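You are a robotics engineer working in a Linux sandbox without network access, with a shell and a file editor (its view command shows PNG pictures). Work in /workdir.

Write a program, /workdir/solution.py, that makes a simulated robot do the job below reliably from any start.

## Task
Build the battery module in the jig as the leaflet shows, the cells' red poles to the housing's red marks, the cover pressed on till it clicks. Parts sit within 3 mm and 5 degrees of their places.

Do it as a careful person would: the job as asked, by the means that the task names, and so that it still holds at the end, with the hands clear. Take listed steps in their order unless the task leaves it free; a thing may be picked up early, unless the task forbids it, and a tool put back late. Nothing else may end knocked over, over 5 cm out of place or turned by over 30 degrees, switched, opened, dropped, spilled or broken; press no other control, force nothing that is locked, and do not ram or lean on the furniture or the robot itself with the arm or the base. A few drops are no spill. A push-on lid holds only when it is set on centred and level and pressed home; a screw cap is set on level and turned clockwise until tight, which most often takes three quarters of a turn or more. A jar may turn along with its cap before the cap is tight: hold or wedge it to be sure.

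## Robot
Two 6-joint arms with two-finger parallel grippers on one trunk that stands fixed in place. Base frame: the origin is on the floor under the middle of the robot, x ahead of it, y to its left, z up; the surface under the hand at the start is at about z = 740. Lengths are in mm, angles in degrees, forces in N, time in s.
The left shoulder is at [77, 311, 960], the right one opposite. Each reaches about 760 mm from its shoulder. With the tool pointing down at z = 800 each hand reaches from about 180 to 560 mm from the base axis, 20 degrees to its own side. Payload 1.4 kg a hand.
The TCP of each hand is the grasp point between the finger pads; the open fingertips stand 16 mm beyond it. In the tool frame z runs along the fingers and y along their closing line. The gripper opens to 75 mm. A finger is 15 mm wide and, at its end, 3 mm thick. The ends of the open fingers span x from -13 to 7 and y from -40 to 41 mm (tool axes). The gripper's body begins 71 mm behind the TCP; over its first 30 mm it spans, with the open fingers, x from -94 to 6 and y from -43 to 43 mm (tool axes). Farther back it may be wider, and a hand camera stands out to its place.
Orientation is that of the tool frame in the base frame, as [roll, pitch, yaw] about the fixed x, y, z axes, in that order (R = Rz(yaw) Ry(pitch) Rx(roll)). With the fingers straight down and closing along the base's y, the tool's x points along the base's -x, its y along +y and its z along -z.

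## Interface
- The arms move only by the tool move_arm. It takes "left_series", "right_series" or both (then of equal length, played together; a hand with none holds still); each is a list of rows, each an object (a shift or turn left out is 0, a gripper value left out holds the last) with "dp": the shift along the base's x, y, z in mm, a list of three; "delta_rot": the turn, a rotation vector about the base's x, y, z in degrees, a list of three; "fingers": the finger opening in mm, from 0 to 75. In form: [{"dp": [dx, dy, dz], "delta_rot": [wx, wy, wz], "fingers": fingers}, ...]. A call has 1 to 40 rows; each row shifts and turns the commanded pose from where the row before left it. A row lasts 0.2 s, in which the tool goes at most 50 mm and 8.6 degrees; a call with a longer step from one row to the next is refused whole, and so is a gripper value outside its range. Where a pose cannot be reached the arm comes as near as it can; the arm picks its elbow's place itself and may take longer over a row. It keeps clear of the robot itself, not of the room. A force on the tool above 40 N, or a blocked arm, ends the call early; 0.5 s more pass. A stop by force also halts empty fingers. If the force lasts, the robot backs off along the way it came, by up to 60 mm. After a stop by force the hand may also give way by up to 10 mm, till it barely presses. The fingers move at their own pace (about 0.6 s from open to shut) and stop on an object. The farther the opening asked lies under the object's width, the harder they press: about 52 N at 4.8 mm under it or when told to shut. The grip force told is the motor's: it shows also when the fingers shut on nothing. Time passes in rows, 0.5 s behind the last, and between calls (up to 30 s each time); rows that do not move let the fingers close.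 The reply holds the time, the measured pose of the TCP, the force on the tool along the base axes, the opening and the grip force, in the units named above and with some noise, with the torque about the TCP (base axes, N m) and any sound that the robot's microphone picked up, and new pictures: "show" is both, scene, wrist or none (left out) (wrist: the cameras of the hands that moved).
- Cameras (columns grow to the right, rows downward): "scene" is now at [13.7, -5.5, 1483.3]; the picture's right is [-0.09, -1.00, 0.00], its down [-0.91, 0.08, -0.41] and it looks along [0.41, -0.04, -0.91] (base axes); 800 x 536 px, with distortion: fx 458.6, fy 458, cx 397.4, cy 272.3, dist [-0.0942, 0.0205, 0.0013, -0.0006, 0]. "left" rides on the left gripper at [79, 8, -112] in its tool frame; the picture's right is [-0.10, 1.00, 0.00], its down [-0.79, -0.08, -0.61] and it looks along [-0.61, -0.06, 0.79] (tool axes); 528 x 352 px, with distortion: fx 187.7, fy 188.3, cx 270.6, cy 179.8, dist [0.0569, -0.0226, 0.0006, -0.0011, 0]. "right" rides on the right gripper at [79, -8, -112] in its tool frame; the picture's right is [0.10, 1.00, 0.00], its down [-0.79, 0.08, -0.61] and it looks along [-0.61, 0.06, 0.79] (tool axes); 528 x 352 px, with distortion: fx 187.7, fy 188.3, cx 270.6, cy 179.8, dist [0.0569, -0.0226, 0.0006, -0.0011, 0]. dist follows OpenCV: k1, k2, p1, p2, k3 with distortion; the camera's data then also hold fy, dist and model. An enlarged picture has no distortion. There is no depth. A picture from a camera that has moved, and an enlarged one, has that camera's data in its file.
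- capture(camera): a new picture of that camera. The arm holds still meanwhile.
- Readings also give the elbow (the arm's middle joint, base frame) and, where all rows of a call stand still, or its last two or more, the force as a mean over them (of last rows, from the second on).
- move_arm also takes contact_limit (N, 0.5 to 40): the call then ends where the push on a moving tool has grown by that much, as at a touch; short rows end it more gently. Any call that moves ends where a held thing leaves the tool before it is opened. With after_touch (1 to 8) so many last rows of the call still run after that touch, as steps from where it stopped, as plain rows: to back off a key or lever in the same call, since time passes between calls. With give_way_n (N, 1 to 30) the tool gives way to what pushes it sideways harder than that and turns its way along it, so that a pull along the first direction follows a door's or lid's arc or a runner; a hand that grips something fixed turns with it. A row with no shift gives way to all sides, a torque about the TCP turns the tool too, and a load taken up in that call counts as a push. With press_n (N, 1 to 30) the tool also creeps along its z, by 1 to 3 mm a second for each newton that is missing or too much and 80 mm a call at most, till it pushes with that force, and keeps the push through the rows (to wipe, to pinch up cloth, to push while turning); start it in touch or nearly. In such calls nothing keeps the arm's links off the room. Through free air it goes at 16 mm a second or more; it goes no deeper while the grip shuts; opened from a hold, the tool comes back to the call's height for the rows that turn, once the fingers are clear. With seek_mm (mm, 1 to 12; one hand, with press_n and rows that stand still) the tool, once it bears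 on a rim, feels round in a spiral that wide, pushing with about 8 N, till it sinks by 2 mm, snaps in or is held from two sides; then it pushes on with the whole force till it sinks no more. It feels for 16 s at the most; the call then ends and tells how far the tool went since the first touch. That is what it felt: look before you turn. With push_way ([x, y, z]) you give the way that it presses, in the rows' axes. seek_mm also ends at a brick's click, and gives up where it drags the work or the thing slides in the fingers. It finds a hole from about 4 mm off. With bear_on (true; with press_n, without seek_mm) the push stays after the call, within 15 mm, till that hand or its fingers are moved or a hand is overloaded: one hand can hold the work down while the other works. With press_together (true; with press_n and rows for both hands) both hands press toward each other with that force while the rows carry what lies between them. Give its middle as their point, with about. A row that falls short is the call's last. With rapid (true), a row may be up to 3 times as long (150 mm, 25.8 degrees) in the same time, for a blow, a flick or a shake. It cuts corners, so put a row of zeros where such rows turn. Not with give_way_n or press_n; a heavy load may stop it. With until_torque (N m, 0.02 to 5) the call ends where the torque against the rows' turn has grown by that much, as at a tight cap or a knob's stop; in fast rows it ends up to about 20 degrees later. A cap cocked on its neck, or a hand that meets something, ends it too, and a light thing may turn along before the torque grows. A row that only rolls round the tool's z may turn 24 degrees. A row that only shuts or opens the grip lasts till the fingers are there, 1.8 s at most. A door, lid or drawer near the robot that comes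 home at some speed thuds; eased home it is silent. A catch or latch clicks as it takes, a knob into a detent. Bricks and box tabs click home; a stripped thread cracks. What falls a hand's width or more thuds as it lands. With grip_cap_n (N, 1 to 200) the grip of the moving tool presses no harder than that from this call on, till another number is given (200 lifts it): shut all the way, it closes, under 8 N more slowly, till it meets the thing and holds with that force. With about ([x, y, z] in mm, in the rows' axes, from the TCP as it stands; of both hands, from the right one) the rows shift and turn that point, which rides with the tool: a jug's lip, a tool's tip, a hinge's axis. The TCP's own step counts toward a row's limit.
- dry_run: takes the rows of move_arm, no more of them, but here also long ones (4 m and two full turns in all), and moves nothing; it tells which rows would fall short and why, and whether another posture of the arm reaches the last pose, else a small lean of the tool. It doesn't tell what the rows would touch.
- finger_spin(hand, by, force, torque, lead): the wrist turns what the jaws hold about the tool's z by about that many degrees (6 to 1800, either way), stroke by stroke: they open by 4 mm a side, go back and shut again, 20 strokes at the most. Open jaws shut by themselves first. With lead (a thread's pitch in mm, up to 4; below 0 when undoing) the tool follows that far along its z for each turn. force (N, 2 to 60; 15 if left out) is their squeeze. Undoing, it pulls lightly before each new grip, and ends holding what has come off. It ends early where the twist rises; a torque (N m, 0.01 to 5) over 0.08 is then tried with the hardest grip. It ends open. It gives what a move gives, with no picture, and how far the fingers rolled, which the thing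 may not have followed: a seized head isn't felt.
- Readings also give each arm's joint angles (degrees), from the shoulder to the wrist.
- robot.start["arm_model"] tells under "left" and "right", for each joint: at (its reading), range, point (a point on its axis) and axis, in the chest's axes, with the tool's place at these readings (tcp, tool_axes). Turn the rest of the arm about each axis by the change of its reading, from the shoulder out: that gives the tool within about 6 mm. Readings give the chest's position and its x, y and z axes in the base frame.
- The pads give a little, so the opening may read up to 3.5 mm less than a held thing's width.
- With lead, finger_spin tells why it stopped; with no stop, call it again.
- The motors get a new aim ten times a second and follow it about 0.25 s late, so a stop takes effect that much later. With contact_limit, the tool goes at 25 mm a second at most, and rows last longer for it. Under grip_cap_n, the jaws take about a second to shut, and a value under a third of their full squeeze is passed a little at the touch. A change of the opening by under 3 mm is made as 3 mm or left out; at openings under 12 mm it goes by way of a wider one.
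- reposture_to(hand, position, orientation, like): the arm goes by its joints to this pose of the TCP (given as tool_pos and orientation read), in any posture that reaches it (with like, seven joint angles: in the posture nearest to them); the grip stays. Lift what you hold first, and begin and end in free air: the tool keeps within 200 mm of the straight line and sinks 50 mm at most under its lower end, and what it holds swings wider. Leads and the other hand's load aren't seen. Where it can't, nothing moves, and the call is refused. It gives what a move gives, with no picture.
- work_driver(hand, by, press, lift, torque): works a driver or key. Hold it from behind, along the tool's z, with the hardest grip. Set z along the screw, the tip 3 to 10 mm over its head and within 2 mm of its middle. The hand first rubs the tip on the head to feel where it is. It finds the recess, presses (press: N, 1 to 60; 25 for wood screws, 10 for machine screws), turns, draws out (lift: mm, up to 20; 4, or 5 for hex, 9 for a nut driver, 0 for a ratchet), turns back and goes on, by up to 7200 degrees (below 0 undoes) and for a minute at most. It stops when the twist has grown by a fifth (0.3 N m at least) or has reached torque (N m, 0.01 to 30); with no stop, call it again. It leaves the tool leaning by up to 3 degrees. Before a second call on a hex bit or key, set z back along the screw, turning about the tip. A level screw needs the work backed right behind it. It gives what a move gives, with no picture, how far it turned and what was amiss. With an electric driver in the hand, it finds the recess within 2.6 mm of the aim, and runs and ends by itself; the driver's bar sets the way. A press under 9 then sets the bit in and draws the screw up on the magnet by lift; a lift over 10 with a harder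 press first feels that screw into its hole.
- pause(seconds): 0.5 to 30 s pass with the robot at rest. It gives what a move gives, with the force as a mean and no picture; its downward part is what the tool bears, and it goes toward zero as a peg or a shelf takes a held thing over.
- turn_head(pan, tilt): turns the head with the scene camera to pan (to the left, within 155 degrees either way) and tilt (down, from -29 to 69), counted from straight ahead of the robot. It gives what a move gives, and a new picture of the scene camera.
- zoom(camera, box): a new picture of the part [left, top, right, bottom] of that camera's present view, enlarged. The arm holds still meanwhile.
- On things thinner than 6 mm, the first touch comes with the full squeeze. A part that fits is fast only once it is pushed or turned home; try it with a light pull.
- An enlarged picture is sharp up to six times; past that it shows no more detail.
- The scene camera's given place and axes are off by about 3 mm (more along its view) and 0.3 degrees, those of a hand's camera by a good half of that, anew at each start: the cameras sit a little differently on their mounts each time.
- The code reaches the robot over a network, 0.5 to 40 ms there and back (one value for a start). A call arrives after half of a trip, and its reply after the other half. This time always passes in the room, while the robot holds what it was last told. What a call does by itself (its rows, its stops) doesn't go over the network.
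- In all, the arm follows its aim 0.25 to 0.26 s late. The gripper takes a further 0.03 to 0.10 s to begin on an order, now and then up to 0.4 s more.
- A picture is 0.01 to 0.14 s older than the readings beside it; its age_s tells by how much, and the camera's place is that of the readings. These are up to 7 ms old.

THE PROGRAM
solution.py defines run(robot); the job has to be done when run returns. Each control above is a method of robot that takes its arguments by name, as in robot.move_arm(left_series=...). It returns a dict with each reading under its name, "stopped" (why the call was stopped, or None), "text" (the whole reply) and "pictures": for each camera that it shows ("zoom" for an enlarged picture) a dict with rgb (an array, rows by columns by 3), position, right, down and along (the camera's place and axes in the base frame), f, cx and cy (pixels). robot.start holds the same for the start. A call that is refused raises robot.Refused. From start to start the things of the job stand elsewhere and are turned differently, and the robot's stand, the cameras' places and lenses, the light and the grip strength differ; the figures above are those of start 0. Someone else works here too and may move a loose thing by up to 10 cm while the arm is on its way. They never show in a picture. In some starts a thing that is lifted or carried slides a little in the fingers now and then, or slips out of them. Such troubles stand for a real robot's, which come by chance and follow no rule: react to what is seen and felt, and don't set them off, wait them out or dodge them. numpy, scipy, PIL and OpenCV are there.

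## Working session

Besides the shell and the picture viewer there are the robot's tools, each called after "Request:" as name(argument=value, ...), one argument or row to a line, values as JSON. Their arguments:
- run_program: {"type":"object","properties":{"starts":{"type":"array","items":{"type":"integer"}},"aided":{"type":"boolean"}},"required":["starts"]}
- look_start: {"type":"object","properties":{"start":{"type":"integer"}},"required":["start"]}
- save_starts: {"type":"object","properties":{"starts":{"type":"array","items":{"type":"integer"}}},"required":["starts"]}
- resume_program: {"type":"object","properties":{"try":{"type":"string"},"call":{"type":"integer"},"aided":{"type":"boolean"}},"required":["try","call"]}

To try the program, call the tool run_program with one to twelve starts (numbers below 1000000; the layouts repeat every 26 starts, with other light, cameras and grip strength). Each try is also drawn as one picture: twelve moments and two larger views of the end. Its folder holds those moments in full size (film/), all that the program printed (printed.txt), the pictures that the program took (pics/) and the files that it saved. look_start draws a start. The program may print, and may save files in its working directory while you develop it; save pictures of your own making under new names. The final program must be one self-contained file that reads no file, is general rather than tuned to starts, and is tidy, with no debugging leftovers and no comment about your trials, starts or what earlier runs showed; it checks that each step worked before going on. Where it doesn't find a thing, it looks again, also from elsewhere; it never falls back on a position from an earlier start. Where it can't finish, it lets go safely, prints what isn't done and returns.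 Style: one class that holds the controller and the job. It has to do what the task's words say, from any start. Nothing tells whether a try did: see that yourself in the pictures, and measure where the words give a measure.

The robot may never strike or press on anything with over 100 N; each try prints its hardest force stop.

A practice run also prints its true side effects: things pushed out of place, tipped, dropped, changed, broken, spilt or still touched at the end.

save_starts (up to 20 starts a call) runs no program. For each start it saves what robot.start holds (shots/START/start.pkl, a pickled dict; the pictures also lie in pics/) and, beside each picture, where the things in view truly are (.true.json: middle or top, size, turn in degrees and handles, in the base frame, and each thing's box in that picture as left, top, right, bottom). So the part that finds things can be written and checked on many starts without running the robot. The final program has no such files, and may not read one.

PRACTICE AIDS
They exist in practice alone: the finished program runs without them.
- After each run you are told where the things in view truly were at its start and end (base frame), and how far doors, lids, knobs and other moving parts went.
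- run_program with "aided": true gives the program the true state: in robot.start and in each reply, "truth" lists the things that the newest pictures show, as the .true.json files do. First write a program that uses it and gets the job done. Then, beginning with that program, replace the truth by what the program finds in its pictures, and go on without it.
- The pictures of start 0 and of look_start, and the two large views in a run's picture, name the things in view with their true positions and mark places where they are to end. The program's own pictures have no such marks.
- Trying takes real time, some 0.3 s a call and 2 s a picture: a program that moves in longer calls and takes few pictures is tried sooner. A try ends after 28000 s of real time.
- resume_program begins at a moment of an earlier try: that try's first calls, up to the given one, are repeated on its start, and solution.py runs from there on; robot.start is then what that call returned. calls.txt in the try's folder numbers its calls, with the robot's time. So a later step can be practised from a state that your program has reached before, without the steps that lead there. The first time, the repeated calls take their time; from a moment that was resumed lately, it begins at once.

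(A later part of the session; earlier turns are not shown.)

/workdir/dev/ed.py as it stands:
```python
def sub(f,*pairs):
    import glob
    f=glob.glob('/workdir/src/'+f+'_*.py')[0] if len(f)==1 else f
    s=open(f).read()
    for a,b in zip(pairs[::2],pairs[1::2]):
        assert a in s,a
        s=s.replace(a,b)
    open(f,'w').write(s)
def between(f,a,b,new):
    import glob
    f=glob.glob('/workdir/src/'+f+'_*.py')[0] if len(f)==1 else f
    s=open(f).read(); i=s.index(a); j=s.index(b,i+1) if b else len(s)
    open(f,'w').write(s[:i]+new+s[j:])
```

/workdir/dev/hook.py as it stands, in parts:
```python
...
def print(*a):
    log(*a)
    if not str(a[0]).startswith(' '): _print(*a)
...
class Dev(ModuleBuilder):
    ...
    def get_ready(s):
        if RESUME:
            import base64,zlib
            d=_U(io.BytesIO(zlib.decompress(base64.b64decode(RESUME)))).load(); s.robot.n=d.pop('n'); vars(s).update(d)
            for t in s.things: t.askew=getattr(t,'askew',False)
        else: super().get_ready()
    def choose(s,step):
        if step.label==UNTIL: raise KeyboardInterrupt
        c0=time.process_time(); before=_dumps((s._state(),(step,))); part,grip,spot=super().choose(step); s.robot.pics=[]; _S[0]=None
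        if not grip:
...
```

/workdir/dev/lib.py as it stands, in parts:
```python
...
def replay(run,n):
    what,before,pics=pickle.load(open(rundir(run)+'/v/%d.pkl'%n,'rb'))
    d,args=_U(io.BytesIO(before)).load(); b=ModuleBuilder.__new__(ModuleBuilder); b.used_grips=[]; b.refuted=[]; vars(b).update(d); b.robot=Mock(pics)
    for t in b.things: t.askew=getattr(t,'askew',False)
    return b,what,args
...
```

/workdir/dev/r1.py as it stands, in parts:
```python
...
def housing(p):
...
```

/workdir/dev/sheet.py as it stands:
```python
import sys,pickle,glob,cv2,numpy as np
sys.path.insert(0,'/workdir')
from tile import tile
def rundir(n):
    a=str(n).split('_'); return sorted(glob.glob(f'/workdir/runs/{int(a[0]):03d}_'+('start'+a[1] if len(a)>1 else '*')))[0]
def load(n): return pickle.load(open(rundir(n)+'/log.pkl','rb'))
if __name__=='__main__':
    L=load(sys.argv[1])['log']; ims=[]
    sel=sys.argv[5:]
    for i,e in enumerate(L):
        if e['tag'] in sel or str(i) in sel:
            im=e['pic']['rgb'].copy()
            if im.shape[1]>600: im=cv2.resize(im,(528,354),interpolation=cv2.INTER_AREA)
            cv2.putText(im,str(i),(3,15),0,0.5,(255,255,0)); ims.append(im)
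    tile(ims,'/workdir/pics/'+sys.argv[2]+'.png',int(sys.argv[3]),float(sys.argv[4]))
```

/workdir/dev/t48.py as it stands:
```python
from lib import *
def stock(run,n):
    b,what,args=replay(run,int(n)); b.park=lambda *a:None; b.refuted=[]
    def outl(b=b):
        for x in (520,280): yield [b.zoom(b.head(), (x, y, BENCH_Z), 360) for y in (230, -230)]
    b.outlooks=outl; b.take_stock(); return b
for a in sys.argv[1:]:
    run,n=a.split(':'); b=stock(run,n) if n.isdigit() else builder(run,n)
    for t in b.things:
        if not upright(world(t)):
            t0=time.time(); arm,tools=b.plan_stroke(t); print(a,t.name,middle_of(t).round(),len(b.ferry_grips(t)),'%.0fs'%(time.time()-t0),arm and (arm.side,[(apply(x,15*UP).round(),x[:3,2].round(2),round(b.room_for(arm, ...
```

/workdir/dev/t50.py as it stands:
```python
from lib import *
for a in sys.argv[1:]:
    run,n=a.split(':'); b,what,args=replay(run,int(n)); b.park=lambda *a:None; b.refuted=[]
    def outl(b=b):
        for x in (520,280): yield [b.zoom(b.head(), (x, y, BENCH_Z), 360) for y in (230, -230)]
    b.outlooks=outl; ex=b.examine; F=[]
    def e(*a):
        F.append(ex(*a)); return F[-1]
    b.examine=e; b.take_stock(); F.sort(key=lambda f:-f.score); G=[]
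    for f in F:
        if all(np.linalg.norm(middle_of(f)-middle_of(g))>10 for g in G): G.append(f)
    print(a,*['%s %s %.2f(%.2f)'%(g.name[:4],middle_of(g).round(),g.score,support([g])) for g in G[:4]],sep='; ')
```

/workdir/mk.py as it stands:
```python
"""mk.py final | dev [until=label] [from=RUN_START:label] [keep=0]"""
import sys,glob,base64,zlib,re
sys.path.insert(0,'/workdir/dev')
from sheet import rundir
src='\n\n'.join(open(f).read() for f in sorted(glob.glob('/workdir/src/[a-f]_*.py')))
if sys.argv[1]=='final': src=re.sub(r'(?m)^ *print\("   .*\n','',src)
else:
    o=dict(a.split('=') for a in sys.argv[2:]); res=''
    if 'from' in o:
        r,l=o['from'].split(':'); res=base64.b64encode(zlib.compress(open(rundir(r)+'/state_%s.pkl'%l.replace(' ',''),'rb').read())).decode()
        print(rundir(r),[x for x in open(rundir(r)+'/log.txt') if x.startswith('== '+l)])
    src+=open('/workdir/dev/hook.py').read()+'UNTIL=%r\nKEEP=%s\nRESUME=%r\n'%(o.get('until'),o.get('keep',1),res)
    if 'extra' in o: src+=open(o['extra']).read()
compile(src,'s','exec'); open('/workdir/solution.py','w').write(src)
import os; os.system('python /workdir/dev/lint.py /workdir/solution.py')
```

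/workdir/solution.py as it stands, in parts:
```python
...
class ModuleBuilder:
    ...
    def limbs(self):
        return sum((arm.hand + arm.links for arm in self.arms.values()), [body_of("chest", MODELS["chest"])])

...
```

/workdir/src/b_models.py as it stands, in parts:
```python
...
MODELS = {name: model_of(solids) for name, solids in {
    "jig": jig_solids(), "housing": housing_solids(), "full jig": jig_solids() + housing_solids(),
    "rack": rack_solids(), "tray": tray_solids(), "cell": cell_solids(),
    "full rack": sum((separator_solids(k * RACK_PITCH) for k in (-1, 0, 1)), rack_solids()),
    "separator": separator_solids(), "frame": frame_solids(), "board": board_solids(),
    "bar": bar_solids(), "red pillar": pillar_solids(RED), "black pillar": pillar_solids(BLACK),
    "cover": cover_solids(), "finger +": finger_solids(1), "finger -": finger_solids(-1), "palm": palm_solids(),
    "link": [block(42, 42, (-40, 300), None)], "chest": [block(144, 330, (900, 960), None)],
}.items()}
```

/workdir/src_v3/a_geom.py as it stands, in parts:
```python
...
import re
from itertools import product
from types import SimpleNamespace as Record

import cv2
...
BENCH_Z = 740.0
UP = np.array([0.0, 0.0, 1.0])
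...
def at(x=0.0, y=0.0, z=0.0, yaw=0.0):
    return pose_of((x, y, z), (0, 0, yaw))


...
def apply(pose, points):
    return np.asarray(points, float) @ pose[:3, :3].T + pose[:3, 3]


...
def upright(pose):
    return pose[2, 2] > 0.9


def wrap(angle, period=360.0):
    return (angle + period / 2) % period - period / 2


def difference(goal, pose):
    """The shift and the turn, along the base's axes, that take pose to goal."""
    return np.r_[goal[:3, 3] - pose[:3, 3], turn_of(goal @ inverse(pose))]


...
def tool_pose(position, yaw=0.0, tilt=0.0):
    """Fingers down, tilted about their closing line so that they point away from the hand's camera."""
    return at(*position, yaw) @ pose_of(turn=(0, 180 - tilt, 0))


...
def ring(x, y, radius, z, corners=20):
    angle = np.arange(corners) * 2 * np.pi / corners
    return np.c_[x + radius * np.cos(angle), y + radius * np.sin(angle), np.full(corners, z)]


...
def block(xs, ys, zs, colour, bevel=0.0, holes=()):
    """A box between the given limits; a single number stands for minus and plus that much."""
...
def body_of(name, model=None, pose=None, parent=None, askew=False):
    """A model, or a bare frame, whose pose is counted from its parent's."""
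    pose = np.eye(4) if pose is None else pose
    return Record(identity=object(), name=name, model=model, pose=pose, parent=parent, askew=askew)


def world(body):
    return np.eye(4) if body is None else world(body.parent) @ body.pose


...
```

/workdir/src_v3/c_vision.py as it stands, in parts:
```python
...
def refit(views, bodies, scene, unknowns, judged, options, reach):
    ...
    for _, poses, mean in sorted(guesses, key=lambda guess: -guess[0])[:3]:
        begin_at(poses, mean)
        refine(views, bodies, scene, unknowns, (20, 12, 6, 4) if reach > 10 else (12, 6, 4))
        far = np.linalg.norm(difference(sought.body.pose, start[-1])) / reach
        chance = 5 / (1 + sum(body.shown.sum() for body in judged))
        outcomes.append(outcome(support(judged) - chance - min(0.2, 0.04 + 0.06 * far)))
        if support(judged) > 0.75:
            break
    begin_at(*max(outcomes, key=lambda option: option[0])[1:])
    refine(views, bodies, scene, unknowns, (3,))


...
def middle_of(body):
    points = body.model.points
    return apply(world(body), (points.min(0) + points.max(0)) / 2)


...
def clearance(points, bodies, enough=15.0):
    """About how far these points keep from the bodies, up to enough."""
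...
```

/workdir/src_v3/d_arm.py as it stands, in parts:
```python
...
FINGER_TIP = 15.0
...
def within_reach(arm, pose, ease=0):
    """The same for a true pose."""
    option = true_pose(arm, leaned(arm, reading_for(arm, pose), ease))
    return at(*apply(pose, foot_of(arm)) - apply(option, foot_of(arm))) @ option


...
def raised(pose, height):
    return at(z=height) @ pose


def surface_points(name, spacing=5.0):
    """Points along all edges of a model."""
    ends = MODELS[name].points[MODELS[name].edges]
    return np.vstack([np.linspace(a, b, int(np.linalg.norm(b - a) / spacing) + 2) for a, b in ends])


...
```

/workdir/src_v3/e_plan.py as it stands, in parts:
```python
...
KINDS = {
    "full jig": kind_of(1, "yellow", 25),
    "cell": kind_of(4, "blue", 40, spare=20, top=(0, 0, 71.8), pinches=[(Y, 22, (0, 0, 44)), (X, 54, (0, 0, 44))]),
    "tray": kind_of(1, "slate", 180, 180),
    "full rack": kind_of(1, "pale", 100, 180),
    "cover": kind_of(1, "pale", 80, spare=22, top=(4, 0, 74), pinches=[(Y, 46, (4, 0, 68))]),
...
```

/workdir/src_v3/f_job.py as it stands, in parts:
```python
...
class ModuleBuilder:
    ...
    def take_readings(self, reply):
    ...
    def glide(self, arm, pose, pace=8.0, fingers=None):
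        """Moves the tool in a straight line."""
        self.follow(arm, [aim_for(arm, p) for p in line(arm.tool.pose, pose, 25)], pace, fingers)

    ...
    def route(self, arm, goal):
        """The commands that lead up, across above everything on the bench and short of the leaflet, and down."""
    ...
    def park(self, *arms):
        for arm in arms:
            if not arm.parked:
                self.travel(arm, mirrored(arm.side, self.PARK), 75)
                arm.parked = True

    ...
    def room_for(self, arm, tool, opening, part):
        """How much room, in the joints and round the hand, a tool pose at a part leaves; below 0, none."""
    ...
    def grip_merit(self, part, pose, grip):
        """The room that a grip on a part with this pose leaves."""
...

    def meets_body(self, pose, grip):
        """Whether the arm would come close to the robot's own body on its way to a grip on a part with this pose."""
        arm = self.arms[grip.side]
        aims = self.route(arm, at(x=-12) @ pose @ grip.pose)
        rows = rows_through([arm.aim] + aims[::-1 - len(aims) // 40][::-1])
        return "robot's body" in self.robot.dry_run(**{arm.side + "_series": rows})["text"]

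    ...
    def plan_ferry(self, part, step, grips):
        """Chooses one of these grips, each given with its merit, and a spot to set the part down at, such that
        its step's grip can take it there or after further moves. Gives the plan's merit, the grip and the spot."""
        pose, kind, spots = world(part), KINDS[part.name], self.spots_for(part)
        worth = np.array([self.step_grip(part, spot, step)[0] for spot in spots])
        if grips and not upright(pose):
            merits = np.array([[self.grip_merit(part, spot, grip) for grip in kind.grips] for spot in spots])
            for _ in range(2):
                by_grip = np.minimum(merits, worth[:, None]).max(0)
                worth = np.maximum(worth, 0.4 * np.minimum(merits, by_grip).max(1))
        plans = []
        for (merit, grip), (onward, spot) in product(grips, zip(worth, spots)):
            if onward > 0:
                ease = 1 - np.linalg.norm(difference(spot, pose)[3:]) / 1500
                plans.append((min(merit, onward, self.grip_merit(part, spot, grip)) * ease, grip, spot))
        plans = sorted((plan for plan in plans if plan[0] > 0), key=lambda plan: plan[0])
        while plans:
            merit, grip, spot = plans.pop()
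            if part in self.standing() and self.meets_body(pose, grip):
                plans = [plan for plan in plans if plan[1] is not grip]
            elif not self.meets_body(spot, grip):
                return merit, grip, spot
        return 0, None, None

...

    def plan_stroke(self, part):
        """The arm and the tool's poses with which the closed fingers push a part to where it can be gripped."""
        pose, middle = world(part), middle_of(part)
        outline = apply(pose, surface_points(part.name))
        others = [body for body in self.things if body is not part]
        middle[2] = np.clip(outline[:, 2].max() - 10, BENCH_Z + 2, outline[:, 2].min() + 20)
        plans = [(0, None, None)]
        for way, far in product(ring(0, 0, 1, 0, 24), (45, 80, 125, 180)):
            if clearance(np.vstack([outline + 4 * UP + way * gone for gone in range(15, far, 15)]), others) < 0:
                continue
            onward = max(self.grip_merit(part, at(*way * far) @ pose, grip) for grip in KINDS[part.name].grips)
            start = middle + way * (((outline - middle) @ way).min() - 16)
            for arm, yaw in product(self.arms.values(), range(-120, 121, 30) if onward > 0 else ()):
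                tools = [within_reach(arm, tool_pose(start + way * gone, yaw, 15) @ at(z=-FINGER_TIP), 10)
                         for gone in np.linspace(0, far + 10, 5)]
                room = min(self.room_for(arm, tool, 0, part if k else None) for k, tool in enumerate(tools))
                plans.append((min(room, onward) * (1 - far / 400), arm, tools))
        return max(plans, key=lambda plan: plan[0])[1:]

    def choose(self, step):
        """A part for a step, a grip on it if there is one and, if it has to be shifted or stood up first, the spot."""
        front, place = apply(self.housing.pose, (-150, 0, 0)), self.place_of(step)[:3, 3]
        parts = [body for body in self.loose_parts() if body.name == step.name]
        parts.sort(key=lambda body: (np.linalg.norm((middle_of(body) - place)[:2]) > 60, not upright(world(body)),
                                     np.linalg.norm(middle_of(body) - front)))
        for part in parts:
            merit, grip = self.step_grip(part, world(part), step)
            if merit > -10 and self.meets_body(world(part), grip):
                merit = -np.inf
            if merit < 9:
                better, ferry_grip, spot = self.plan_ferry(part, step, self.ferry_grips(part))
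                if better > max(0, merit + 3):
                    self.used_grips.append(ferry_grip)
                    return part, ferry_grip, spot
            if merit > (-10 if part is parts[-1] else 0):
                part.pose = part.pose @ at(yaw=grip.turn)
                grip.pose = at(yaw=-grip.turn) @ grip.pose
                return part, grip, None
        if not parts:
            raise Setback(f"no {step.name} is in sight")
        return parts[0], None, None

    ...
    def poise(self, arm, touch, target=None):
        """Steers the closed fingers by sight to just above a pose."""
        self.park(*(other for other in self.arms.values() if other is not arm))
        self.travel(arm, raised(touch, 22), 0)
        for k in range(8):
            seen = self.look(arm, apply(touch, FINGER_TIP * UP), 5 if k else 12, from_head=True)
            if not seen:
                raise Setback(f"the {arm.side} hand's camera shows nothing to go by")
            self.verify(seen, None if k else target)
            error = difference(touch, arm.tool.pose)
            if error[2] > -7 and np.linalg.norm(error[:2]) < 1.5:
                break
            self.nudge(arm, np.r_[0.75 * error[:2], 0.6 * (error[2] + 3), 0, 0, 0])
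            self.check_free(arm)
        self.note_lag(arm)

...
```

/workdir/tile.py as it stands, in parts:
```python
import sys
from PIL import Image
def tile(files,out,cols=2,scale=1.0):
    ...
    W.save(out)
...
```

```bash
cd /workdir/dev && python - <<'E'
from ed import *
sub('b','"chest": [block(144, 330, (900, 960), None)],','"trunk": [block(72, 130, (1200, 1300), None)],')
sub('f','[body_of("chest", MODELS["chest"])]','[body_of("trunk", MODELS["trunk"])]',
'''    def meets_body(self, pose, grip):
        """Whether the arm would come close to the robot's own body on its way to a grip on a part with this pose."""
        arm = self.arms[grip.side]
        aims = self.route(arm, at(x=-12) @ pose @ grip.pose)
''','''    def meets_body(self, side, tool):
        """Whether an arm would come close to the robot's own body on its way to this pose of the tool."""
        arm = self.arms[side]
        aims = self.route(arm, at(x=-12) @ tool)
''','self.meets_body(pose, grip)','self.meets_body(grip.side, pose @ grip.pose)','self.meets_body(spot, grip)','self.meets_body(grip.side, spot @ grip.pose)',
'self.meets_body(world(part), grip)','self.meets_body(grip.side, world(part) @ grip.pose)')
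between('f','    def plan_stroke(','    def choose(','''    def can_grip(self, part, pose):
        """The merit of the best grip on a part with this pose, or 0 if the robot's own body is in its way."""
        merit, grip = max(((self.grip_merit(part, pose, grip), grip) for grip in KINDS[part.name].grips), key=first)
        return merit * (merit > 0 and not self.meets_body(grip.side, pose @ grip.pose))

    def plan_stroke(self, part):
        """The arm and the tool's poses with which the closed fingers slide a part to where it can be gripped.
        They push it from behind or, failing that, drag a low part by its top."""
        pose, middle = world(part), middle_of(part)
        outline = apply(pose, surface_points(part.name))
        bottom, top = outline[:, 2].min(), outline[:, 2].max()
        others = [body for body in self.things if body is not part]
        inside = [point for point in middle + np.outer(range(18, -18, -1), UP) if clearance([point], [part]) < -1]
        middle[2] = np.clip(top - 10, BENCH_Z + 2, bottom + 20)
        plans = []
        for way, far in product(ring(0, 0, 1, 0, 24), (45, 80, 125, 180)):
            if clearance(np.vstack([outline + 4 * UP + way * gone for gone in range(15, far, 15)]), others) < 0:
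                continue
            onward = self.can_grip(part, at(*way * far) @ pose)
            behind = middle + way * (((outline - middle) @ way).min() - 16)
            starts = [behind] + inside[:top - bottom < 36] if onward > 0 else []
            for start, arm, yaw in product(starts, self.arms.values(), range(-150, 151, 30)):
                tools = [within_reach(arm, tool_pose(start + way * gone, yaw, 15) @ at(z=-FINGER_TIP), 10)
                         for gone in np.linspace(0, far + 10, 4)]
                touched = [None if start is behind else part, part, part, part]
                room = min(self.room_for(arm, tool, 0, body) for tool, body in zip(tools, touched))
                plans.append((min(room, onward) * (1 - far / 400) * (1 if start is behind else 0.3), arm, tools))
        for merit, arm, tools in sorted(plans, key=first, reverse=True):
            if merit > 0 and not any(self.meets_body(arm.side, tool) for tool in tools):
                return arm, tools
        return None, None

''')
sub('f','key=lambda option: option[0]','key=first','key=lambda plan: plan[0]','key=first')
sub('a','''def wrap(angle''','''def first(pair):
    return pair[0]


def wrap(angle''')
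E
grep -n 'first' ../src/*.py | cut -c1-170
```

```text
../src/a_geom.py:66:def first(pair):
../src/a_geom.py:140:    first = np.cumsum([0] + [len(s.points) for s in solids])
../src/a_geom.py:141:    return Record(solids=solids, first=first[:-1], points=np.vstack([s.points for s in solids]),
../src/a_geom.py:142:                  edges=np.vstack([s.edges + n for s, n in zip(solids, first)]),
../src/c_vision.py:67:        low = np.minimum.reduceat(corners, body.model.first)
../src/c_vision.py:68:        high = np.maximum.reduceat(corners, body.model.first)
../src/c_vision.py:383:    """Slides a body along the line of sight from eye onto the first surface that would bear it."""
../src/f_job.py:57:        for first in range(0, len(aims), 40):
../src/f_job.py:58:            poses = [arm.aim] + aims[first:first + 40]
../src/f_job.py:123:        first, last = (within_reach(arm, raised(p, max(0, self.CLEAR_Z - apply(p, bulk)[:, 2].min())), 8)
../src/f_job.py:126:        corners = np.array([first[:3, 3], first[:3, 3], last[:3, 3], last[:3, 3]])
../src/f_job.py:127:        if abs(first[1, 3] - last[1, 3]) > 110:
../src/f_job.py:130:        postures = joints_of(arm.side, first), joints_of(arm.side, last)
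../src/f_job.py:135:        return [aim_for(arm, pose) for pose in line(start, first, 20) + across[1:] + line(last, goal, 20)]
../src/f_job.py:397:        return max(((self.grip_merit(part, pose, grip), grip) for grip in grips), key=first)
../src/f_job.py:437:        plans = sorted((plan for plan in plans if plan[0] > 0), key=first)
../src/f_job.py:454:        merit, grip = max(((self.grip_merit(part, pose, grip), grip) for grip in KINDS[part.name].grips), key=first)
../src/f_job.py:479:        for merit, arm, tools in sorted(plans, key=first, reverse=True):
../src/f_job.py:485:        """A part for a step, a grip on it if there is one and, if it has to be shifted or stood up first, the spot."""
```

```bash
cd /workdir/dev && python - <<'E'
from ed import *
sub('a','''def first(pair):
    return pair[0]


''','','from itertools import product\n','from itertools import product\nfrom operator import itemgetter\n')
sub('f','key=first','key=itemgetter(0)',
'''        inside = [point for point in middle + np.outer(range(18, -18, -1), UP) if clearance([point], [part]) < -1]
''','''        inside = [point for point in middle + np.outer(range(18, -18, -1), UP) if clearance([point], [part]) < -1]
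        on_top = inside[:1] if top - bottom < 36 else []
''','[behind] + inside[:top - bottom < 36] if onward > 0 else []','[behind] + on_top if onward > 0 else []')
sub('c','key=lambda option: option[0]','key=itemgetter(0)')
E
diff -r ../src ../src_v3 | grep -c '^[<>]'; python t50.py 44_95:205 41_85:223; python t48.py 44_95:205 44_93:168; grep -n '#172' -B3 ../runs/044_start93/log.txt | grep -v examine | cut -c1-120; grep -n 'call 630' -A3 ../runs/044_start93/log.txt | cut -c1-120; cd ..; python mk.py dev "from=44_93:cell 3" "until=separator 1"
```

```text
59
44_95:205; cell [197. -65. 751.] 0.86(0.92)
41_85:223; cell [182.  58. 751.] 0.80(0.91); sepa [615. 138. 784.] 0.23(0.39)
44_95:205 cell [197. -65. 751.] 13 54s ('left', [(array([214.,  -1., 752.]), array([ 0.13, -0.22, -0.97]), np.float64(14.8))])
44_93:168 cell [639.  89. 754.] 0 7s ('right', [(array([639.,  89., 764.]), array([ 0.48,  0.6 , -0.64]), np.float64(10.6))])
712-      #171 d20  full:0.90/120 hous:0.87/148 cell:0.90/45 tray:0.30/19 full:0.78/47 fram:0.84/52 cell:0.91/53  | tool
714-     c730 _s follow r 19 [ 246.1 -479.   919.9] F [ 2.  -1.2 -0.3] w 74.5 0.0 
715:      #172 stock 54 pictures
652:== cell 3 call 630 t 1371
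653-      #167 choose [610.   57.8 752.4  41.7  99.1 108. ] NO GRIP
654-cell 3: the cell is out of reach
655-     c631 _s follow r 1 [516.2 -34.4 856.1] F [-6.4 -2.9 -0.2] w 74.5 0.2 
/workdir/runs/044_start93 ['== cell 3 call 630 t 1371\n']
```

Request:
resume_program(
  try="044_start93",
  call=630,
  aided=true,
)

```text
start 93: the program ran to its end; ended at 1280 s after 711 calls; force stops 0; side effects: none; picture: runs/047_start93/film.png
truly, at the start (base frame, mm): prismatic cell middle [462.0, 278.0, 783.0], turned -61.0 degrees; prismatic cell middle [506.0, 205.0, 783.0], turned -92.0 degrees; prismatic cell middle [414.0, 52.0, 783.0], turned -121.0 degrees; prismatic cell middle [512.0, 108.0, 783.0], turned -105.0 degrees; cell separator middle [620.0, 231.0, 777.0], turned -90.0 degrees; cell separator middle [620.0, 184.0, 777.0], turned -90.0 degrees; cell separator middle [620.0, 139.0, 777.0], turned -90.0 degrees; pole frame middle [648.0, -217.0, 746.0], turned -68.0 degrees; sense board middle [529.0, -245.0, 762.0], turned -90.0 degrees; bus bar middle [495.0, -233.0, 757.0], turned -91.0 degrees; bus bar middle [487.0, -302.0, 757.0], turned -73.0 degrees; bus bar middle [479.0, -368.0, 757.0], turned -84.0 degrees; red terminal pillar middle [529.0, -330.0, 764.0], turned -90.0 degrees; black terminal pillar middle [529.0, -380.0, 764.0], turned -90.0 degrees; vented cover middle [627.0, -388.0, 777.0], turned -107.0 degrees
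truly, at the end (base frame, mm): prismatic cell middle [516.0, -91.0, 795.0], turned 90.0 degrees; prismatic cell middle [704.0, 58.0, 751.0], turned -80.0 degrees; prismatic cell middle [515.0, -9.0, 795.0], turned -90.0 degrees; prismatic cell middle [516.0, -64.0, 795.0], turned -90.0 degrees; cell separator middle [620.0, 231.0, 777.0], turned -90.0 degrees; cell separator middle [620.0, 184.0, 777.0], turned -90.0 degrees; cell separator middle [620.0, 139.0, 777.0], turned -90.0 degrees; pole frame middle [648.0, -217.0, 746.0], turned -68.0 degrees; sense board middle [529.0, -245.0, 762.0], turned -90.0 degrees; bus bar middle [495.0, -233.0, 757.0], turned -91.0 degrees; bus bar middle [487.0, -302.0, 757.0], turned -73.0 degrees; bus bar middle [479.0, -368.0, 757.0], turned -84.0 degrees; red terminal pillar middle [529.0, -330.0, 764.0], turned -90.0 degrees; black terminal pillar middle [529.0, -380.0, 764.0], turned -90.0 degrees; vented cover middle [627.0, -388.0, 777.0], turned -107.0 degrees
cell 3: a cell is no longer where it was seen
cell 3: the cell is out of reach
cell 3: the cell is out of reach
cell 3: a cell is no longer where it was seen
```

```bash
cd /workdir && grep -v 'has \|examine' runs/047_start93/log.txt | grep -n 'choose\|stock\|cell 3\|==' | cut -c1-170; grep -v 'has \|examine' runs/047_start93/log.txt | cut -c6-125 | sed -n '3,45p'
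```

```text
2:== cell 3 call 631 t 547
3:      #1 choose [610.   57.8 752.4  41.7  99.1 108. ] NO GRIP
6:cell 3: a cell is no longer where it was seen
13:      #3 stock 15 pictures
14:      #4 choose [ 701.9   23.1  751.    10.  -122.4 -122.4] NO GRIP
15:cell 3: the cell is out of reach
16:      #5 stock 55 pictures
17:      #6 choose [ 701.9   23.1  751.    10.1 -122.4 -122.4] NO GRIP
18:cell 3: the cell is out of reach
24:      #9 stock 84 pictures
25:      #10 choose [596.  102.4 758.4 -37.4 108.3 -96.4] NO GRIP
30:cell 3: a cell is no longer where it was seen
43:      #14 stock 90 pictures
44:      #15 choose [593.4  65.2 751.5  47.5  94.  103. ] NO GRIP
99:      #21 stock 59 pictures
100:      #22 choose [553.8  62.3 752.9  50.9  91.8  98.6] NO GRIP
135:      #27 stock 17 pictures
136:      #28 choose [502.4  61.5 750.9  40.4 102.  102. ] left merit 3.8 q [ 24.   66.3  36.4  72.4 -14.1  70.2] FERRY [341.  -35.  751.   29.6 110.4 110.4] 12.2s
188:      #44 stock 17 pictures
189:      #45 choose [341.  -33.7 750.9 -87.7  23.9 -23.9] left merit 12.1 q [ 31.1  46.8  81.5  51.1  45.  -89.1] FERRY [359.8 -43.6 740.    0.    0.  -60. ] 13.4s
248:      #63 stock 17 pictures
249:      #64 choose [363.4 -45.7 739.9   0.   -0.  -60.5] right merit 14.9 q [40.5 28.  96.1 36.3 -3.7 10.3]  0.0s
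348:== separator 1 call 1340 t 1835
 #1 choose [610.   57.8 752.4  41.7  99.1 108. ] NO GRIP
c638 follow travel r 23 [645.5  87.4 823.3] F [-4.5 -4.1  4.6] w 39.8 57.8 
 #2 d12  full:0.79/24 hous:0.85/22 cell:0.55/72 full:0.76/209 sepa:0.40/63 sepa:0.80/56 cell:0.32/113  | tool[ 6.8 -1.1 
3: a cell is no longer where it was seen
c641 follow draw_back r 1 [645.6  87.2 823. ] F [-3.3 -2.5  4.6] w 39.6 57.5 
c642 set_fingers draw_back r 2 [638.8  83.6 810.1] F [-12.1  -7.7   1.7] w 45.5 0.0 
c643 follow draw_back r 6 [635.7  82.6 821.4] F [ 0.5  0.6 -4.3] w 45.5 0.0 
c644 follow glide r 2 [627.2  77.7 822.9] F [ 7.5  4.3 -2.2] w 59.6 0.1 
c645 follow travel r 40 [ 360.7 -269.7  900.7] F [ 4.   0.8 -0.2] w 74.5 0.0 
c646 follow travel r 11 [ 234.3 -480.8  903.2] F [-2.1  4.1 -0.8] w 74.5 0.0 
 #3 stock 15 pictures
 #4 choose [ 701.9   23.1  751.    10.  -122.4 -122.4] NO GRIP
3: the cell is out of reach
 #5 stock 55 pictures
 #6 choose [ 701.9   23.1  751.    10.1 -122.4 -122.4] NO GRIP
3: the cell is out of reach
c783 follow travel l 21 [510.7 229.9 912.5] F [-10.8   2.7  -2.2] w 73.6 0.1 
 #7 d20  full:0.67/87 hous:0.84/54 full:0.96/110 sepa:0.71/20 sepa:0.62/44 fram:0.88/64 cell:0.00/16  | tool[ 0.3 -0.4 -
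c796 follow travel l 21 [247.5 468.9 911.8] F [ 3.8  2.  -0.4] w 73.6 0.1 
c797 follow travel r 19 [ 505.  -227.4  914.2] F [-9.8 -2.4 -2. ] w 74.5 0.0 
 #8 d20  full:0.91/121 hous:0.82/149 cell:0.88/45 tray:0.30/19 full:0.79/38 fram:0.87/49 cell:0.04/49  | tool[-1.7  2.8 
 #9 stock 84 pictures
 #10 choose [596.  102.4 758.4 -37.4 108.3 -96.4] NO GRIP
c816 follow travel r 19 [ 247.9 -480.6  919.4] F [ 2.4 -2.   0.3] w 74.5 0.1 
c817 follow travel l 40 [685.3  55.1 918.9] F [-7.8  3.1  0.1] w 0.0 45.2 
c818 follow travel l 7 [680.7  54.1 794.9] F [-11.9   5.8   1.5] w 0.0 45.0 
 #11 d12  hous:0.82/18 full:0.54/66 sepa:0.70/23 cell:0.37/134  | tool[-1.6  2.5  6.5 -1.1 -0.6 -0.4]  
3: a cell is no longer where it was seen
c821 follow draw_back l 1 [681.8  53.6 795.9] F [-11.9   3.9   1.9] w 0.0 45.3 
c822 set_fingers draw_back l 2 [682.4  53.4 794.5] F [ 4.9 -1.5  2. ] w 5.9 0.0 
c823 follow draw_back l 6 [684.5  53.8 812.6] F [-0.2 -0.7 -2.3] w 5.9 0.1 
c824 follow glide l 3 [686.9  53.5 830.8] F [ 7.2 -2.6 -1.7] w 60.1 0.1 
c825 follow travel l 40 [329.7 371.1 920.6] F [4.2 0.4 0.4] w 75.1 0.1 
c826 follow travel l 6 [249.3 468.4 920.7] F [-3.4 -2.5 -1.8] w 75.1 0.1 
c893 follow travel l 21 [507.  226.  911.1] F [-10.2   2.5  -1.7] w 75.1 0.1 
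 #12 d20  full:0.72/95 hous:0.86/69 full:0.96/107 sepa:0.64/21 sepa:0.74/43 fram:0.89/61  |  
c911 follow travel l 21 [245.8 466.2 915.5] F [ 2.2  1.3 -0.3] w 75.1 0.1 
c912 follow travel r 19 [ 506.1 -229.9  915.7] F [-9.2 -1.1 -1.5] w 74.5 0.1 
 #13 d20  full:0.90/124 hous:0.78/149 cell:0.81/32 tray:0.28/21 full:0.74/34 fram:0.87/64 cell:0.02/49  |  
c920 follow travel r 19 [ 247.1 -480.4  918.1] F [ 2.2 -0.9  0.3] w 74.5 0.0 
 #14 stock 90 pictures
 #15 choose [593.4  65.2 751.5  47.5  94.  103. ] NO GRIP
c928 follow travel l 40 [628.2  94.4 890. ] F [-7.3  2.4  0.3] w 0.0 40.7 
```

View /workdir/runs/047_start93/film.png

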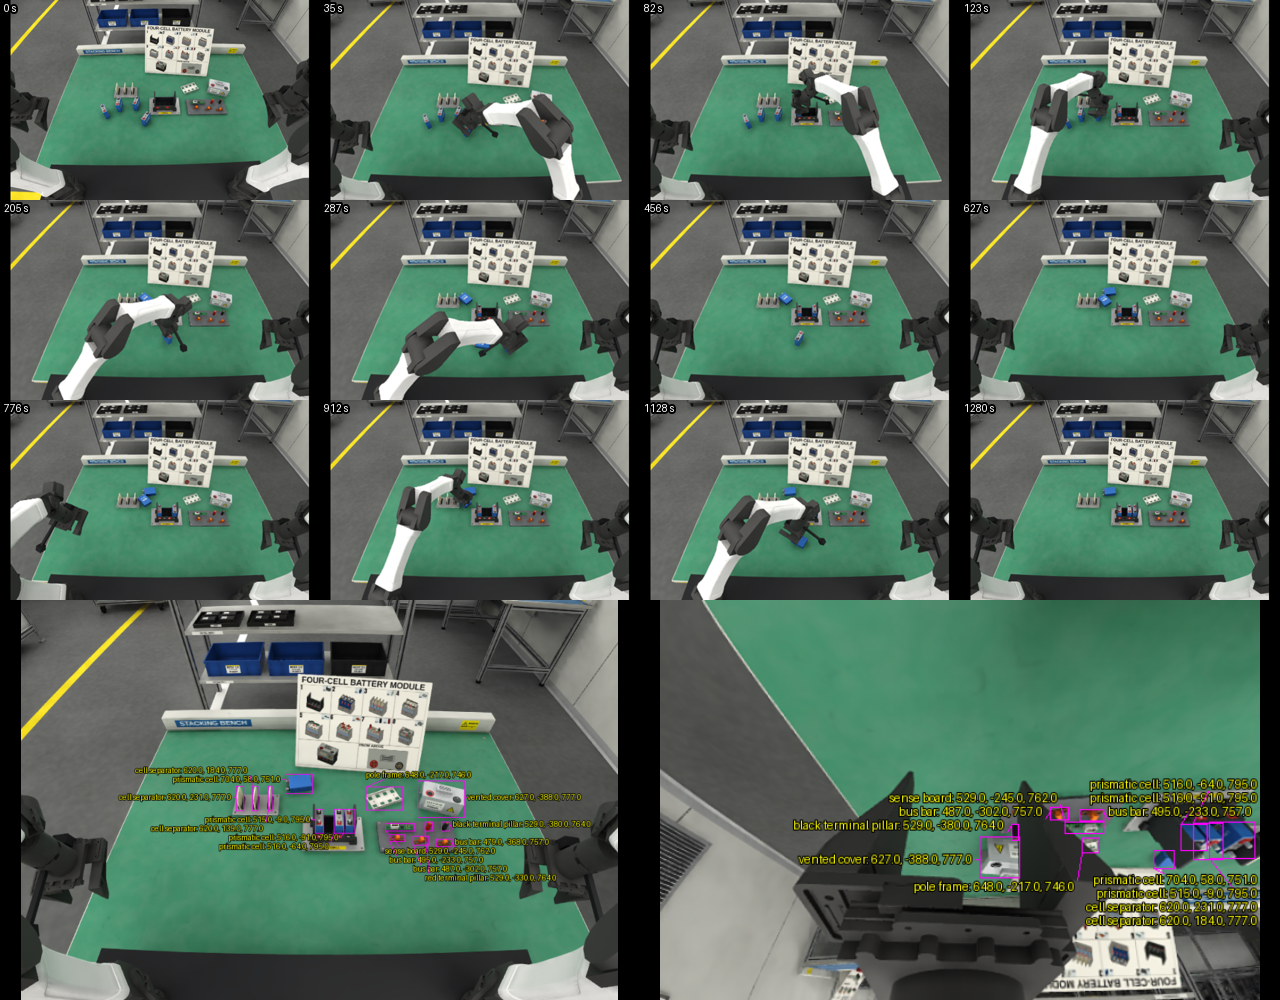

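```bash
cd /workdir/dev && python - <<'E'
from ed import *
sub('f','''        """Steers the closed fingers by sight to just above a pose."""
        self.park(*(other for other in self.arms.values() if other is not arm))
''','''        """Shuts the fingers, once they are well clear, and steers them by sight to just above a pose."""
        self.park(*(other for other in self.arms.values() if other is not arm))
        self.glide(arm, raised(arm.tool.pose, 20))
''')
sub('/workdir/dev/hook.py','''            for t in s.things: t.askew=getattr(t,'askew',False)
''','''            for t in s.things: t.askew=getattr(t,'askew',False)
            s.take_readings(s.robot.start)
            for a in s.arms.values():
                if np.abs(difference(a.aim,a.read)).max()>30: a.aim=a.read
''')
E
grep -v 'has \|examine' ../runs/047_start93/log.txt | cut -c6-80 | sed -n '45,98p' | grep nudge | awk 'NR%3==1'; cd ..; python mk.py dev "from=44_93:cell 3" "until=separator 1"
```

```text
c932 follow nudge l 4 [630.3  90.7 791.1] F [-0.5  1.5  3.3] w 0.0 40.4 
c941 follow nudge l 1 [630.4  89.6 783.4] F [-3.7  1.9  4.5] w 0.0 40.5 
c946 follow nudge l 1 [631.1  88.3 783.1] F [-5.8  2.5  2.7] w 0.0 40.1 
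c949 follow nudge l 3 [624.9  87.3 783.2] F [4.7 0.  4.3] w 0.0 40.9 
c952 follow nudge l 3 [606.   86.8 782.6] F [-3.4  3.   3.3] w 0.0 39.8 
c955 follow nudge l 2 [590.9  87.3 782. ] F [10.3 -2.1  5.9] w 0.0 40.2 
c958 follow nudge l 1 [571.6  88.1 781. ] F [-3.9  3.5  6.3] w 0.0 40.1 
c961 follow nudge l 2 [535.7  94.8 774.2] F [-10.3   4.5   0.2] w 0.0 40.3 
c964 follow nudge l 2 [540.8  86.6 778.2] F [ 5.9 -2.4 -2.3] w 0.0 40.8 
c967 follow nudge l 2 [524.   87.4 784.7] F [-6.   2.5  0.6] w 0.0 40.1 
c970 follow nudge l 3 [501.2  89.4 780.5] F [ 9.6 -4.1 -1.7] w 0.0 39.4 
c973 follow nudge l 2 [486.3  88.1 780.3] F [ 8.5 -2.7 -2.6] w 0.0 40.7 
c976 follow nudge l 2 [470.7  87.9 780.1] F [ 7.4 -3.5 -1.9] w 0.0 40.5 
c979 follow nudge l 2 [454.1  88.7 781.4] F [ 6.2 -2.8 -2.5] w 0.0 40.2 
/workdir/runs/044_start93 ['== cell 3 call 630 t 1371\n']
```

Request:
resume_program(
  try="044_start93",
  call=630,
  aided=true,
)

```text
start 93: the program ran to its end; ended at 1491 s after 947 calls; force stops 0; side effects: none; picture: runs/048_start93/film.png
truly, at the start (base frame, mm): prismatic cell middle [462.0, 278.0, 783.0], turned -61.0 degrees; prismatic cell middle [506.0, 205.0, 783.0], turned -92.0 degrees; prismatic cell middle [414.0, 52.0, 783.0], turned -121.0 degrees; prismatic cell middle [512.0, 108.0, 783.0], turned -105.0 degrees; cell separator middle [620.0, 231.0, 777.0], turned -90.0 degrees; cell separator middle [620.0, 184.0, 777.0], turned -90.0 degrees; cell separator middle [620.0, 139.0, 777.0], turned -90.0 degrees; pole frame middle [648.0, -217.0, 746.0], turned -68.0 degrees; sense board middle [529.0, -245.0, 762.0], turned -90.0 degrees; bus bar middle [495.0, -233.0, 757.0], turned -91.0 degrees; bus bar middle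 [487.0, -302.0, 757.0], turned -73.0 degrees; bus bar middle [479.0, -368.0, 757.0], turned -84.0 degrees; red terminal pillar middle [529.0, -330.0, 764.0], turned -90.0 degrees; black terminal pillar middle [529.0, -380.0, 764.0], turned -90.0 degrees; vented cover middle [627.0, -388.0, 777.0], turned -107.0 degrees
truly, at the end (base frame, mm): prismatic cell middle [516.0, -90.0, 795.0], turned 90.0 degrees; prismatic cell middle [515.0, -36.0, 795.0], turned 90.0 degrees; prismatic cell middle [515.0, -9.0, 795.0], turned -91.0 degrees; prismatic cell middle [516.0, -63.0, 795.0], turned -90.0 degrees; cell separator middle [620.0, 231.0, 777.0], turned -90.0 degrees; cell separator middle [620.0, 184.0, 777.0], turned -90.0 degrees; cell separator middle [620.0, 139.0, 777.0], turned -90.0 degrees; pole frame middle [648.0, -217.0, 746.0], turned -68.0 degrees; sense board middle [529.0, -245.0, 762.0], turned -90.0 degrees; bus bar middle [495.0, -233.0, 757.0], turned -91.0 degrees; bus bar middle [487.0, -302.0, 757.0], turned -73.0 degrees; bus bar middle [479.0, -368.0, 757.0], turned -84.0 degrees; red terminal pillar middle [529.0, -330.0, 764.0], turned -90.0 degrees; black terminal pillar middle [529.0, -380.0, 764.0], turned -90.0 degrees; vented cover middle [627.0, -388.0, 777.0], turned -107.0 degrees
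cell 3: the cell can't be brought within reach
cell 3: the cell can't be brought within reach
```

```bash
cd /workdir && grep 'choose\|^cell 3\|==' runs/048_start93/log.txt | cut -c1-170; grep -v 'has \|examine' runs/048_start93/log.txt | cut -c6-75 | grep nudge | sed -n '3,24p'
```

```text
== cell 3 call 631 t 0
      #1 choose [610.   57.8 752.4  41.7  99.1 108. ] NO GRIP
      #6 choose [609.8  56.8 751.1 -80.7  34.8 -31.7] NO GRIP
      #11 choose [603.   59.2 752.7  46.3  95.7 103.6] NO GRIP
      #16 choose [601.8  54.1 755.2  53.6  97.9 102.9] NO GRIP
      #21 choose [604.7  16.7 750.9 -84.2  37.6 -37.6] NO GRIP
cell 3: the cell can't be brought within reach
      #28 choose [635.  -32.8 751.  -82.2  43.5 -43.5] NO GRIP
      #38 choose [641.4 -59.7 751.   52.   91.1  91.1] NO GRIP
      #48 choose [ 713.2 -159.1  750.9  -88.2   20.8  -20.8] NO GRIP
      #58 choose [ 704.2 -158.4  750.9  -88.4   19.9  -19.9] NO GRIP
      #64 choose [614.9 -69.2 751.   38.2 103.8 103.8] right merit 3.7 q [ 20.1  70.   39.5  29.4  20.3 -21.8] FERRY [340.6 -35.8 751.   29.6 110.4 110.4] 11.8s
cell 3: the cell can't be brought within reach
      #82 choose [342.7 -31.8 750.9 -87.7  23.8 -23.8] left merit 12.1 q [ 30.7  47.   81.2  51.5  45.  -89.5] FERRY [359.3 -44.2 740.    0.    0.  -60. ] 12.9s
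      #101 choose [362.5 -45.9 739.9   0.   -0.  -59.4] right merit 14.9 q [40.5 27.8 96.3 36.1 -3.4  9.3]  0.0s
== separator 1 call 1575 t 1307
c648 follow nudge r 3 [639.7  78.9 793.1] F [11.2  6.1 -0.6] w 0.0 45.
c649 follow nudge r 2 [637.5  77.4 793.1] F [ 9.7  6.  -0.4] w 0.0 45.
c650 follow nudge r 2 [635.7  78.8 792.4] F [-6.6 -4.8  1.2] w 0.0 45.
c651 follow nudge r 1 [635.  79. 792.] F [-10.9  -6.9   2.4] w 0.0 45.
c652 follow nudge r 2 [636.1  75.5 791.6] F [-11.7  -7.    3.9] w 0.0 
c653 follow nudge r 3 [638.3  71.8 791.3] F [6.2 4.4 0.4] w 0.0 45.7 
c654 follow nudge r 3 [641.2  63.8 790. ] F [1.7 2.2 0.4] w 0.0 44.6 
c655 follow nudge r 3 [640.6  57.6 788.9] F [0.1 1.  0.5] w 0.0 45.7 
c656 follow nudge r 2 [640.6  50.2 787.5] F [-7.9 -5.   3.2] w 0.0 46.
c657 follow nudge r 2 [642.9  46.  785.4] F [-10.7  -6.9   2.8] w 0.0 
c658 follow nudge r 2 [643.6  39.8 783.5] F [-9.  -5.1  1.8] w 0.0 45.
c659 follow nudge r 3 [645.2  34.9 783.4] F [5.4 3.  0.6] w 0.0 44.6 
c660 follow nudge r 3 [648.   29.9 784.7] F [ 8.8  4.9 -3.3] w 0.0 44.
c661 follow nudge r 2 [650.1  25.1 787.3] F [-8.2 -4.4 -1. ] w 0.0 44.
c662 follow nudge r 2 [653.2  19.5 790.9] F [-10.   -3.9   1.7] w 0.0 
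c663 follow nudge r 2 [652.3  15.1 786.8] F [-8.5 -3.3  0.7] w 0.0 44.
c664 follow nudge r 3 [653.4   7.3 783. ] F [10.4  5.6 -3.4] w 0.0 45.
c665 follow nudge r 3 [655.8   2.  784.8] F [ 0.3  0.4 -3.4] w 0.0 44.
c666 follow nudge r 2 [657.5  -3.1 787.3] F [11.5  5.2 -3.5] w 0.0 45.
c667 follow nudge r 2 [658.6  -9.4 786.8] F [11.7  6.2 -3.9] w 0.0 45.
c668 follow nudge r 2 [662.8 -12.3 793.8] F [1.3 1.8 1.3] w 0.0 45.3 
c669 follow nudge r 3 [661.9 -19.7 787.6] F [-0.5  0.  -0.7] w 0.0 45.
```

```bash
cd /workdir/dev && python - <<'E'
from ed import *
between('f','    def plan_stroke(','        for merit, arm, tools in sorted(plans','''    def plan_stroke(self, part):
        """The arm and the tool's poses with which the closed fingers slide a part to where it can be gripped,
        but not towards the leaflet. They push it from behind or, failing that, drag a low part by its top."""
        pose, middle = world(part), middle_of(part)
        outline = apply(pose, surface_points(part.name))
        bottom, top = outline[:, 2].min(), outline[:, 2].max()
        others = [body for body in self.things if body is not part]
        inside = [point for point in middle + np.outer(range(18, -18, -1), UP) if clearance([point], [part]) < 0]
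        on_top = [inside[0] - 3 * UP] if inside and top - bottom < 36 else []
        middle[2] = np.clip(top - 10, BENCH_Z + 2, bottom + 20)
        plans = []
        for way, far in product(ring(0, 0, 1, 0, 24), (45, 80, 125, 180)):
            swept = np.vstack([outline + 4 * UP + way * gone for gone in range(15, far, 15)])
            if way[0] * far > max(-10, self.housing.pose[0, 3] + 50 - middle[0]) or clearance(swept, others) < 0:
                continue
            onward = self.can_grip(part, at(*way * far) @ pose)
            behind = middle + way * (((outline - middle) @ way).min() - 16)
            starts = [behind] + on_top if onward > 0 else []
            for start, arm, yaw in product(starts, self.arms.values(), range(-150, 151, 30)):
                tools = [within_reach(arm, tool_pose(start + way * gone, yaw, 15) @ at(z=-FINGER_TIP), 10)
                         for gone in np.linspace(0, far + 10, 5)]
                room = min(self.room_for(arm, tool, 0, None if start is behind and not k else part)
                           for k, tool in enumerate(tools))
                plans.append((min(room, onward) * (1 - far / 400) * (1 if start is behind else 0.3), arm, tools))
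''')
E
grep -n 'NO GRIP' ../runs/042_start81/log.txt ../runs/043_start79/log.txt | cut -c1-120; grep -n 'stock' ../runs/042_start81/log.txt ../runs/043_start79/log.txt | head -8; cat > t56.py <<'E'
from lib import *
for a in sys.argv[1:]:
    run,n=a.split(':'); b,what,args=replay(run,int(n))
    for t in b.things:
        if not upright(world(t)):
            t0=time.time(); arm,tools=b.plan_stroke(t); print(a,t.name,middle_of(t).round(),'%.0fs'%(time.time()-t0),arm and (arm.side,*[str(apply(x,15*UP).round())+str(x[:3,2].round(2)) for x in tools[::4]]))
E
python t56.py 48_93:1 48_93:28 48_93:38 48_93:48
```

```text
../runs/042_start81/log.txt:3:      #1 choose [444.6  44.2 756.1  63.5  71.2  57.7] NO GRIP
../runs/042_start81/log.txt:63:      #6 choose [467.6  60.5 753.5 -70.2  70.8 -68.6] NO GRIP
../runs/043_start79/log.txt:3:      #1 choose [ 531.7  201.1  751.7  -29.9   96.5 -111.7] NO GRIP
../runs/043_start79/log.txt:552:      #133 choose [702.3 -51.2 740.   -0.   -0.   66.6] NO GRIP
../runs/043_start79/log.txt:609:      #141 choose [714.4 -54.7 740.1   0.    0.   71.8] NO GRIP
../runs/043_start79/log.txt:663:      #148 choose [725.6 -56.7 740.1   0.    0.1  73.8] NO GRIP
../runs/043_start79/log.txt:753:      #161 choose [798.7 170.7 741.8  73.1  63.   63. ] NO GRIP
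../runs/043_start79/log.txt:999:      #206 choose [805.8 167.9 740.   -0.    0.   81.6] NO GRIP
../runs/043_start79/log.txt:1059:      #210 choose [ 759.6 -136.4  740.     0.    -0.    82.5] NO GRIP
../runs/043_start79/log.txt:1138:      #226 choose [ 781.  -142.4  740.    -0.    -0.   -93.9] NO GRIP
../runs/043_start79/log.txt:1196:      #230 choose [ 799.6 -172.4  741.8  -89.9    4.2   -4.2] NO GRIP
../runs/043_start79/log.txt:1250:      #233 choose [826.1 136.3 741.8 -89.9   4.1  -4.1] NO GRIP
../runs/042_start81/log.txt:46:      #5 stock 41 pictures
../runs/042_start81/log.txt:107:      #11 stock 41 pictures
../runs/042_start81/log.txt:189:      #32 stock 15 pictures
../runs/042_start81/log.txt:269:      #52 stock 15 pictures
../runs/043_start79/log.txt:57:      #6 stock 59 pictures
../runs/043_start79/log.txt:155:      #22 stock 74 pictures
../runs/043_start79/log.txt:254:      #43 stock 50 pictures
../runs/043_start79/log.txt:593:      #140 stock 11 pictures
48_93:1 cell [638.  89. 755.] 1s None
48_93:28 cell [670.  -9. 751.] 15s ('right', '[670.  -9. 759.][ 0.47  0.47 -0.75]', '[625. -87. 759.][ 0.28  0.35 -0.9 ]')
48_93:38 cell [678. -38. 751.] 22s ('right', '[722.   6. 752.][ 0.82  0.11 -0.56]', '[683. -33. 752.][ 0.64 -0.   -0.77]')
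48_93:48 cell [ 732. -121.  751.] 8s ('right', '[ 732. -121.  759.][ 0.67  0.36 -0.65]', '[645. -98. 759.][ 0.4   0.31 -0.86]')
```

```bash
cd /workdir/dev && cat > t57.py <<'E'
from lib import *
b,what,args=replay('48_93',1)
part=[t for t in b.things if not upright(world(t))][0]; pose=world(part); outline=apply(pose,surface_points('cell')); others=[t for t in b.things if t is not part]
print(clearance(outline+4*UP,others))
for k,way in enumerate(ring(0,0,1,0,24)):
    if 11<=k<=19: print(k*15,[(round(clearance(np.vstack([outline + 4 * UP + way * gone for gone in range(15, far, 15)]),others),1).item(),round(float(b.can_grip(part,at(*way*far)@pose)),1)) for far in (45,80,125,180)])
E
python t57.py
```

```text
2.456778188815997
165 [(-2.8, -0.0), (-2.8, -0.0), (-2.8, 14.6), (-2.8, 14.6)]
180 [(2.9, -0.0), (-2.7, -0.0), (-2.8, 4.0), (-2.8, 14.3)]
195 [(3.5, -0.0), (-3.6, -0.0), (-3.6, -0.0), (-3.8, -0.0)]
210 [(3.8, -0.0), (-3.3, -0.0), (-10.0, -0.0), (-10.0, -0.0)]
225 [(4.5, -0.0), (-2.3, -0.0), (-10.6, -0.0), (-11.0, -0.0)]
240 [(6.2, -0.0), (-1.1, -0.0), (-6.0, -0.0), (-11.0, -0.0)]
255 [(7.3, -0.0), (4.1, -0.0), (-0.5, -0.0), (-1.4, -0.0)]
270 [(7.6, -0.0), (7.6, -0.0), (7.6, -0.0), (7.6, -0.0)]
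285 [(7.2, -0.0), (7.2, -0.0), (7.2, 2.8), (7.2, 5.6)]
```

```bash
cd /workdir/dev && python - <<'E'
from ed import *
sub('f','''        middle[2] = np.clip(top - 10, BENCH_Z + 2, bottom + 20)
''','''        core = middle + (outline - middle) * (0.8, 0.8, 1) + 4 * UP
        middle[2] = np.clip(top - 10, BENCH_Z + 2, bottom + 20)
''','np.vstack([outline + 4 * UP + way * gone for','np.vstack([core + way * gone for')
E
python t56.py 48_93:1 42_81:1 42_81:6 43_79:1; cd ..; python mk.py dev "from=44_93:cell 3" "until=separator 1"
```

```text
48_93:1 cell [638.  89. 755.] 6s ('left', '[638.  89. 763.][ 0.55 -0.1  -0.83]', '[448.  89. 763.][ 0.26  0.   -0.97]')
42_81:1 cell [487.  41. 756.] 53s ('right', '[424.  24. 760.][-0.13  0.22 -0.97]', '[477.  38. 760.][-0.05  0.29 -0.96]')
42_81:6 cell [510.  60. 752.] 58s ('left', '[570.  44. 755.][ 0.3   0.13 -0.94]', '[517.  58. 755.][ 0.13  0.22 -0.97]')
43_79:1 cell [557. 167. 758.] 93s ('left', '[557. 234. 760.][ 0.26  0.   -0.97]', '[557. 179. 760.][ 0.26  0.   -0.97]')
/workdir/runs/044_start93 ['== cell 3 call 630 t 1371\n']
```

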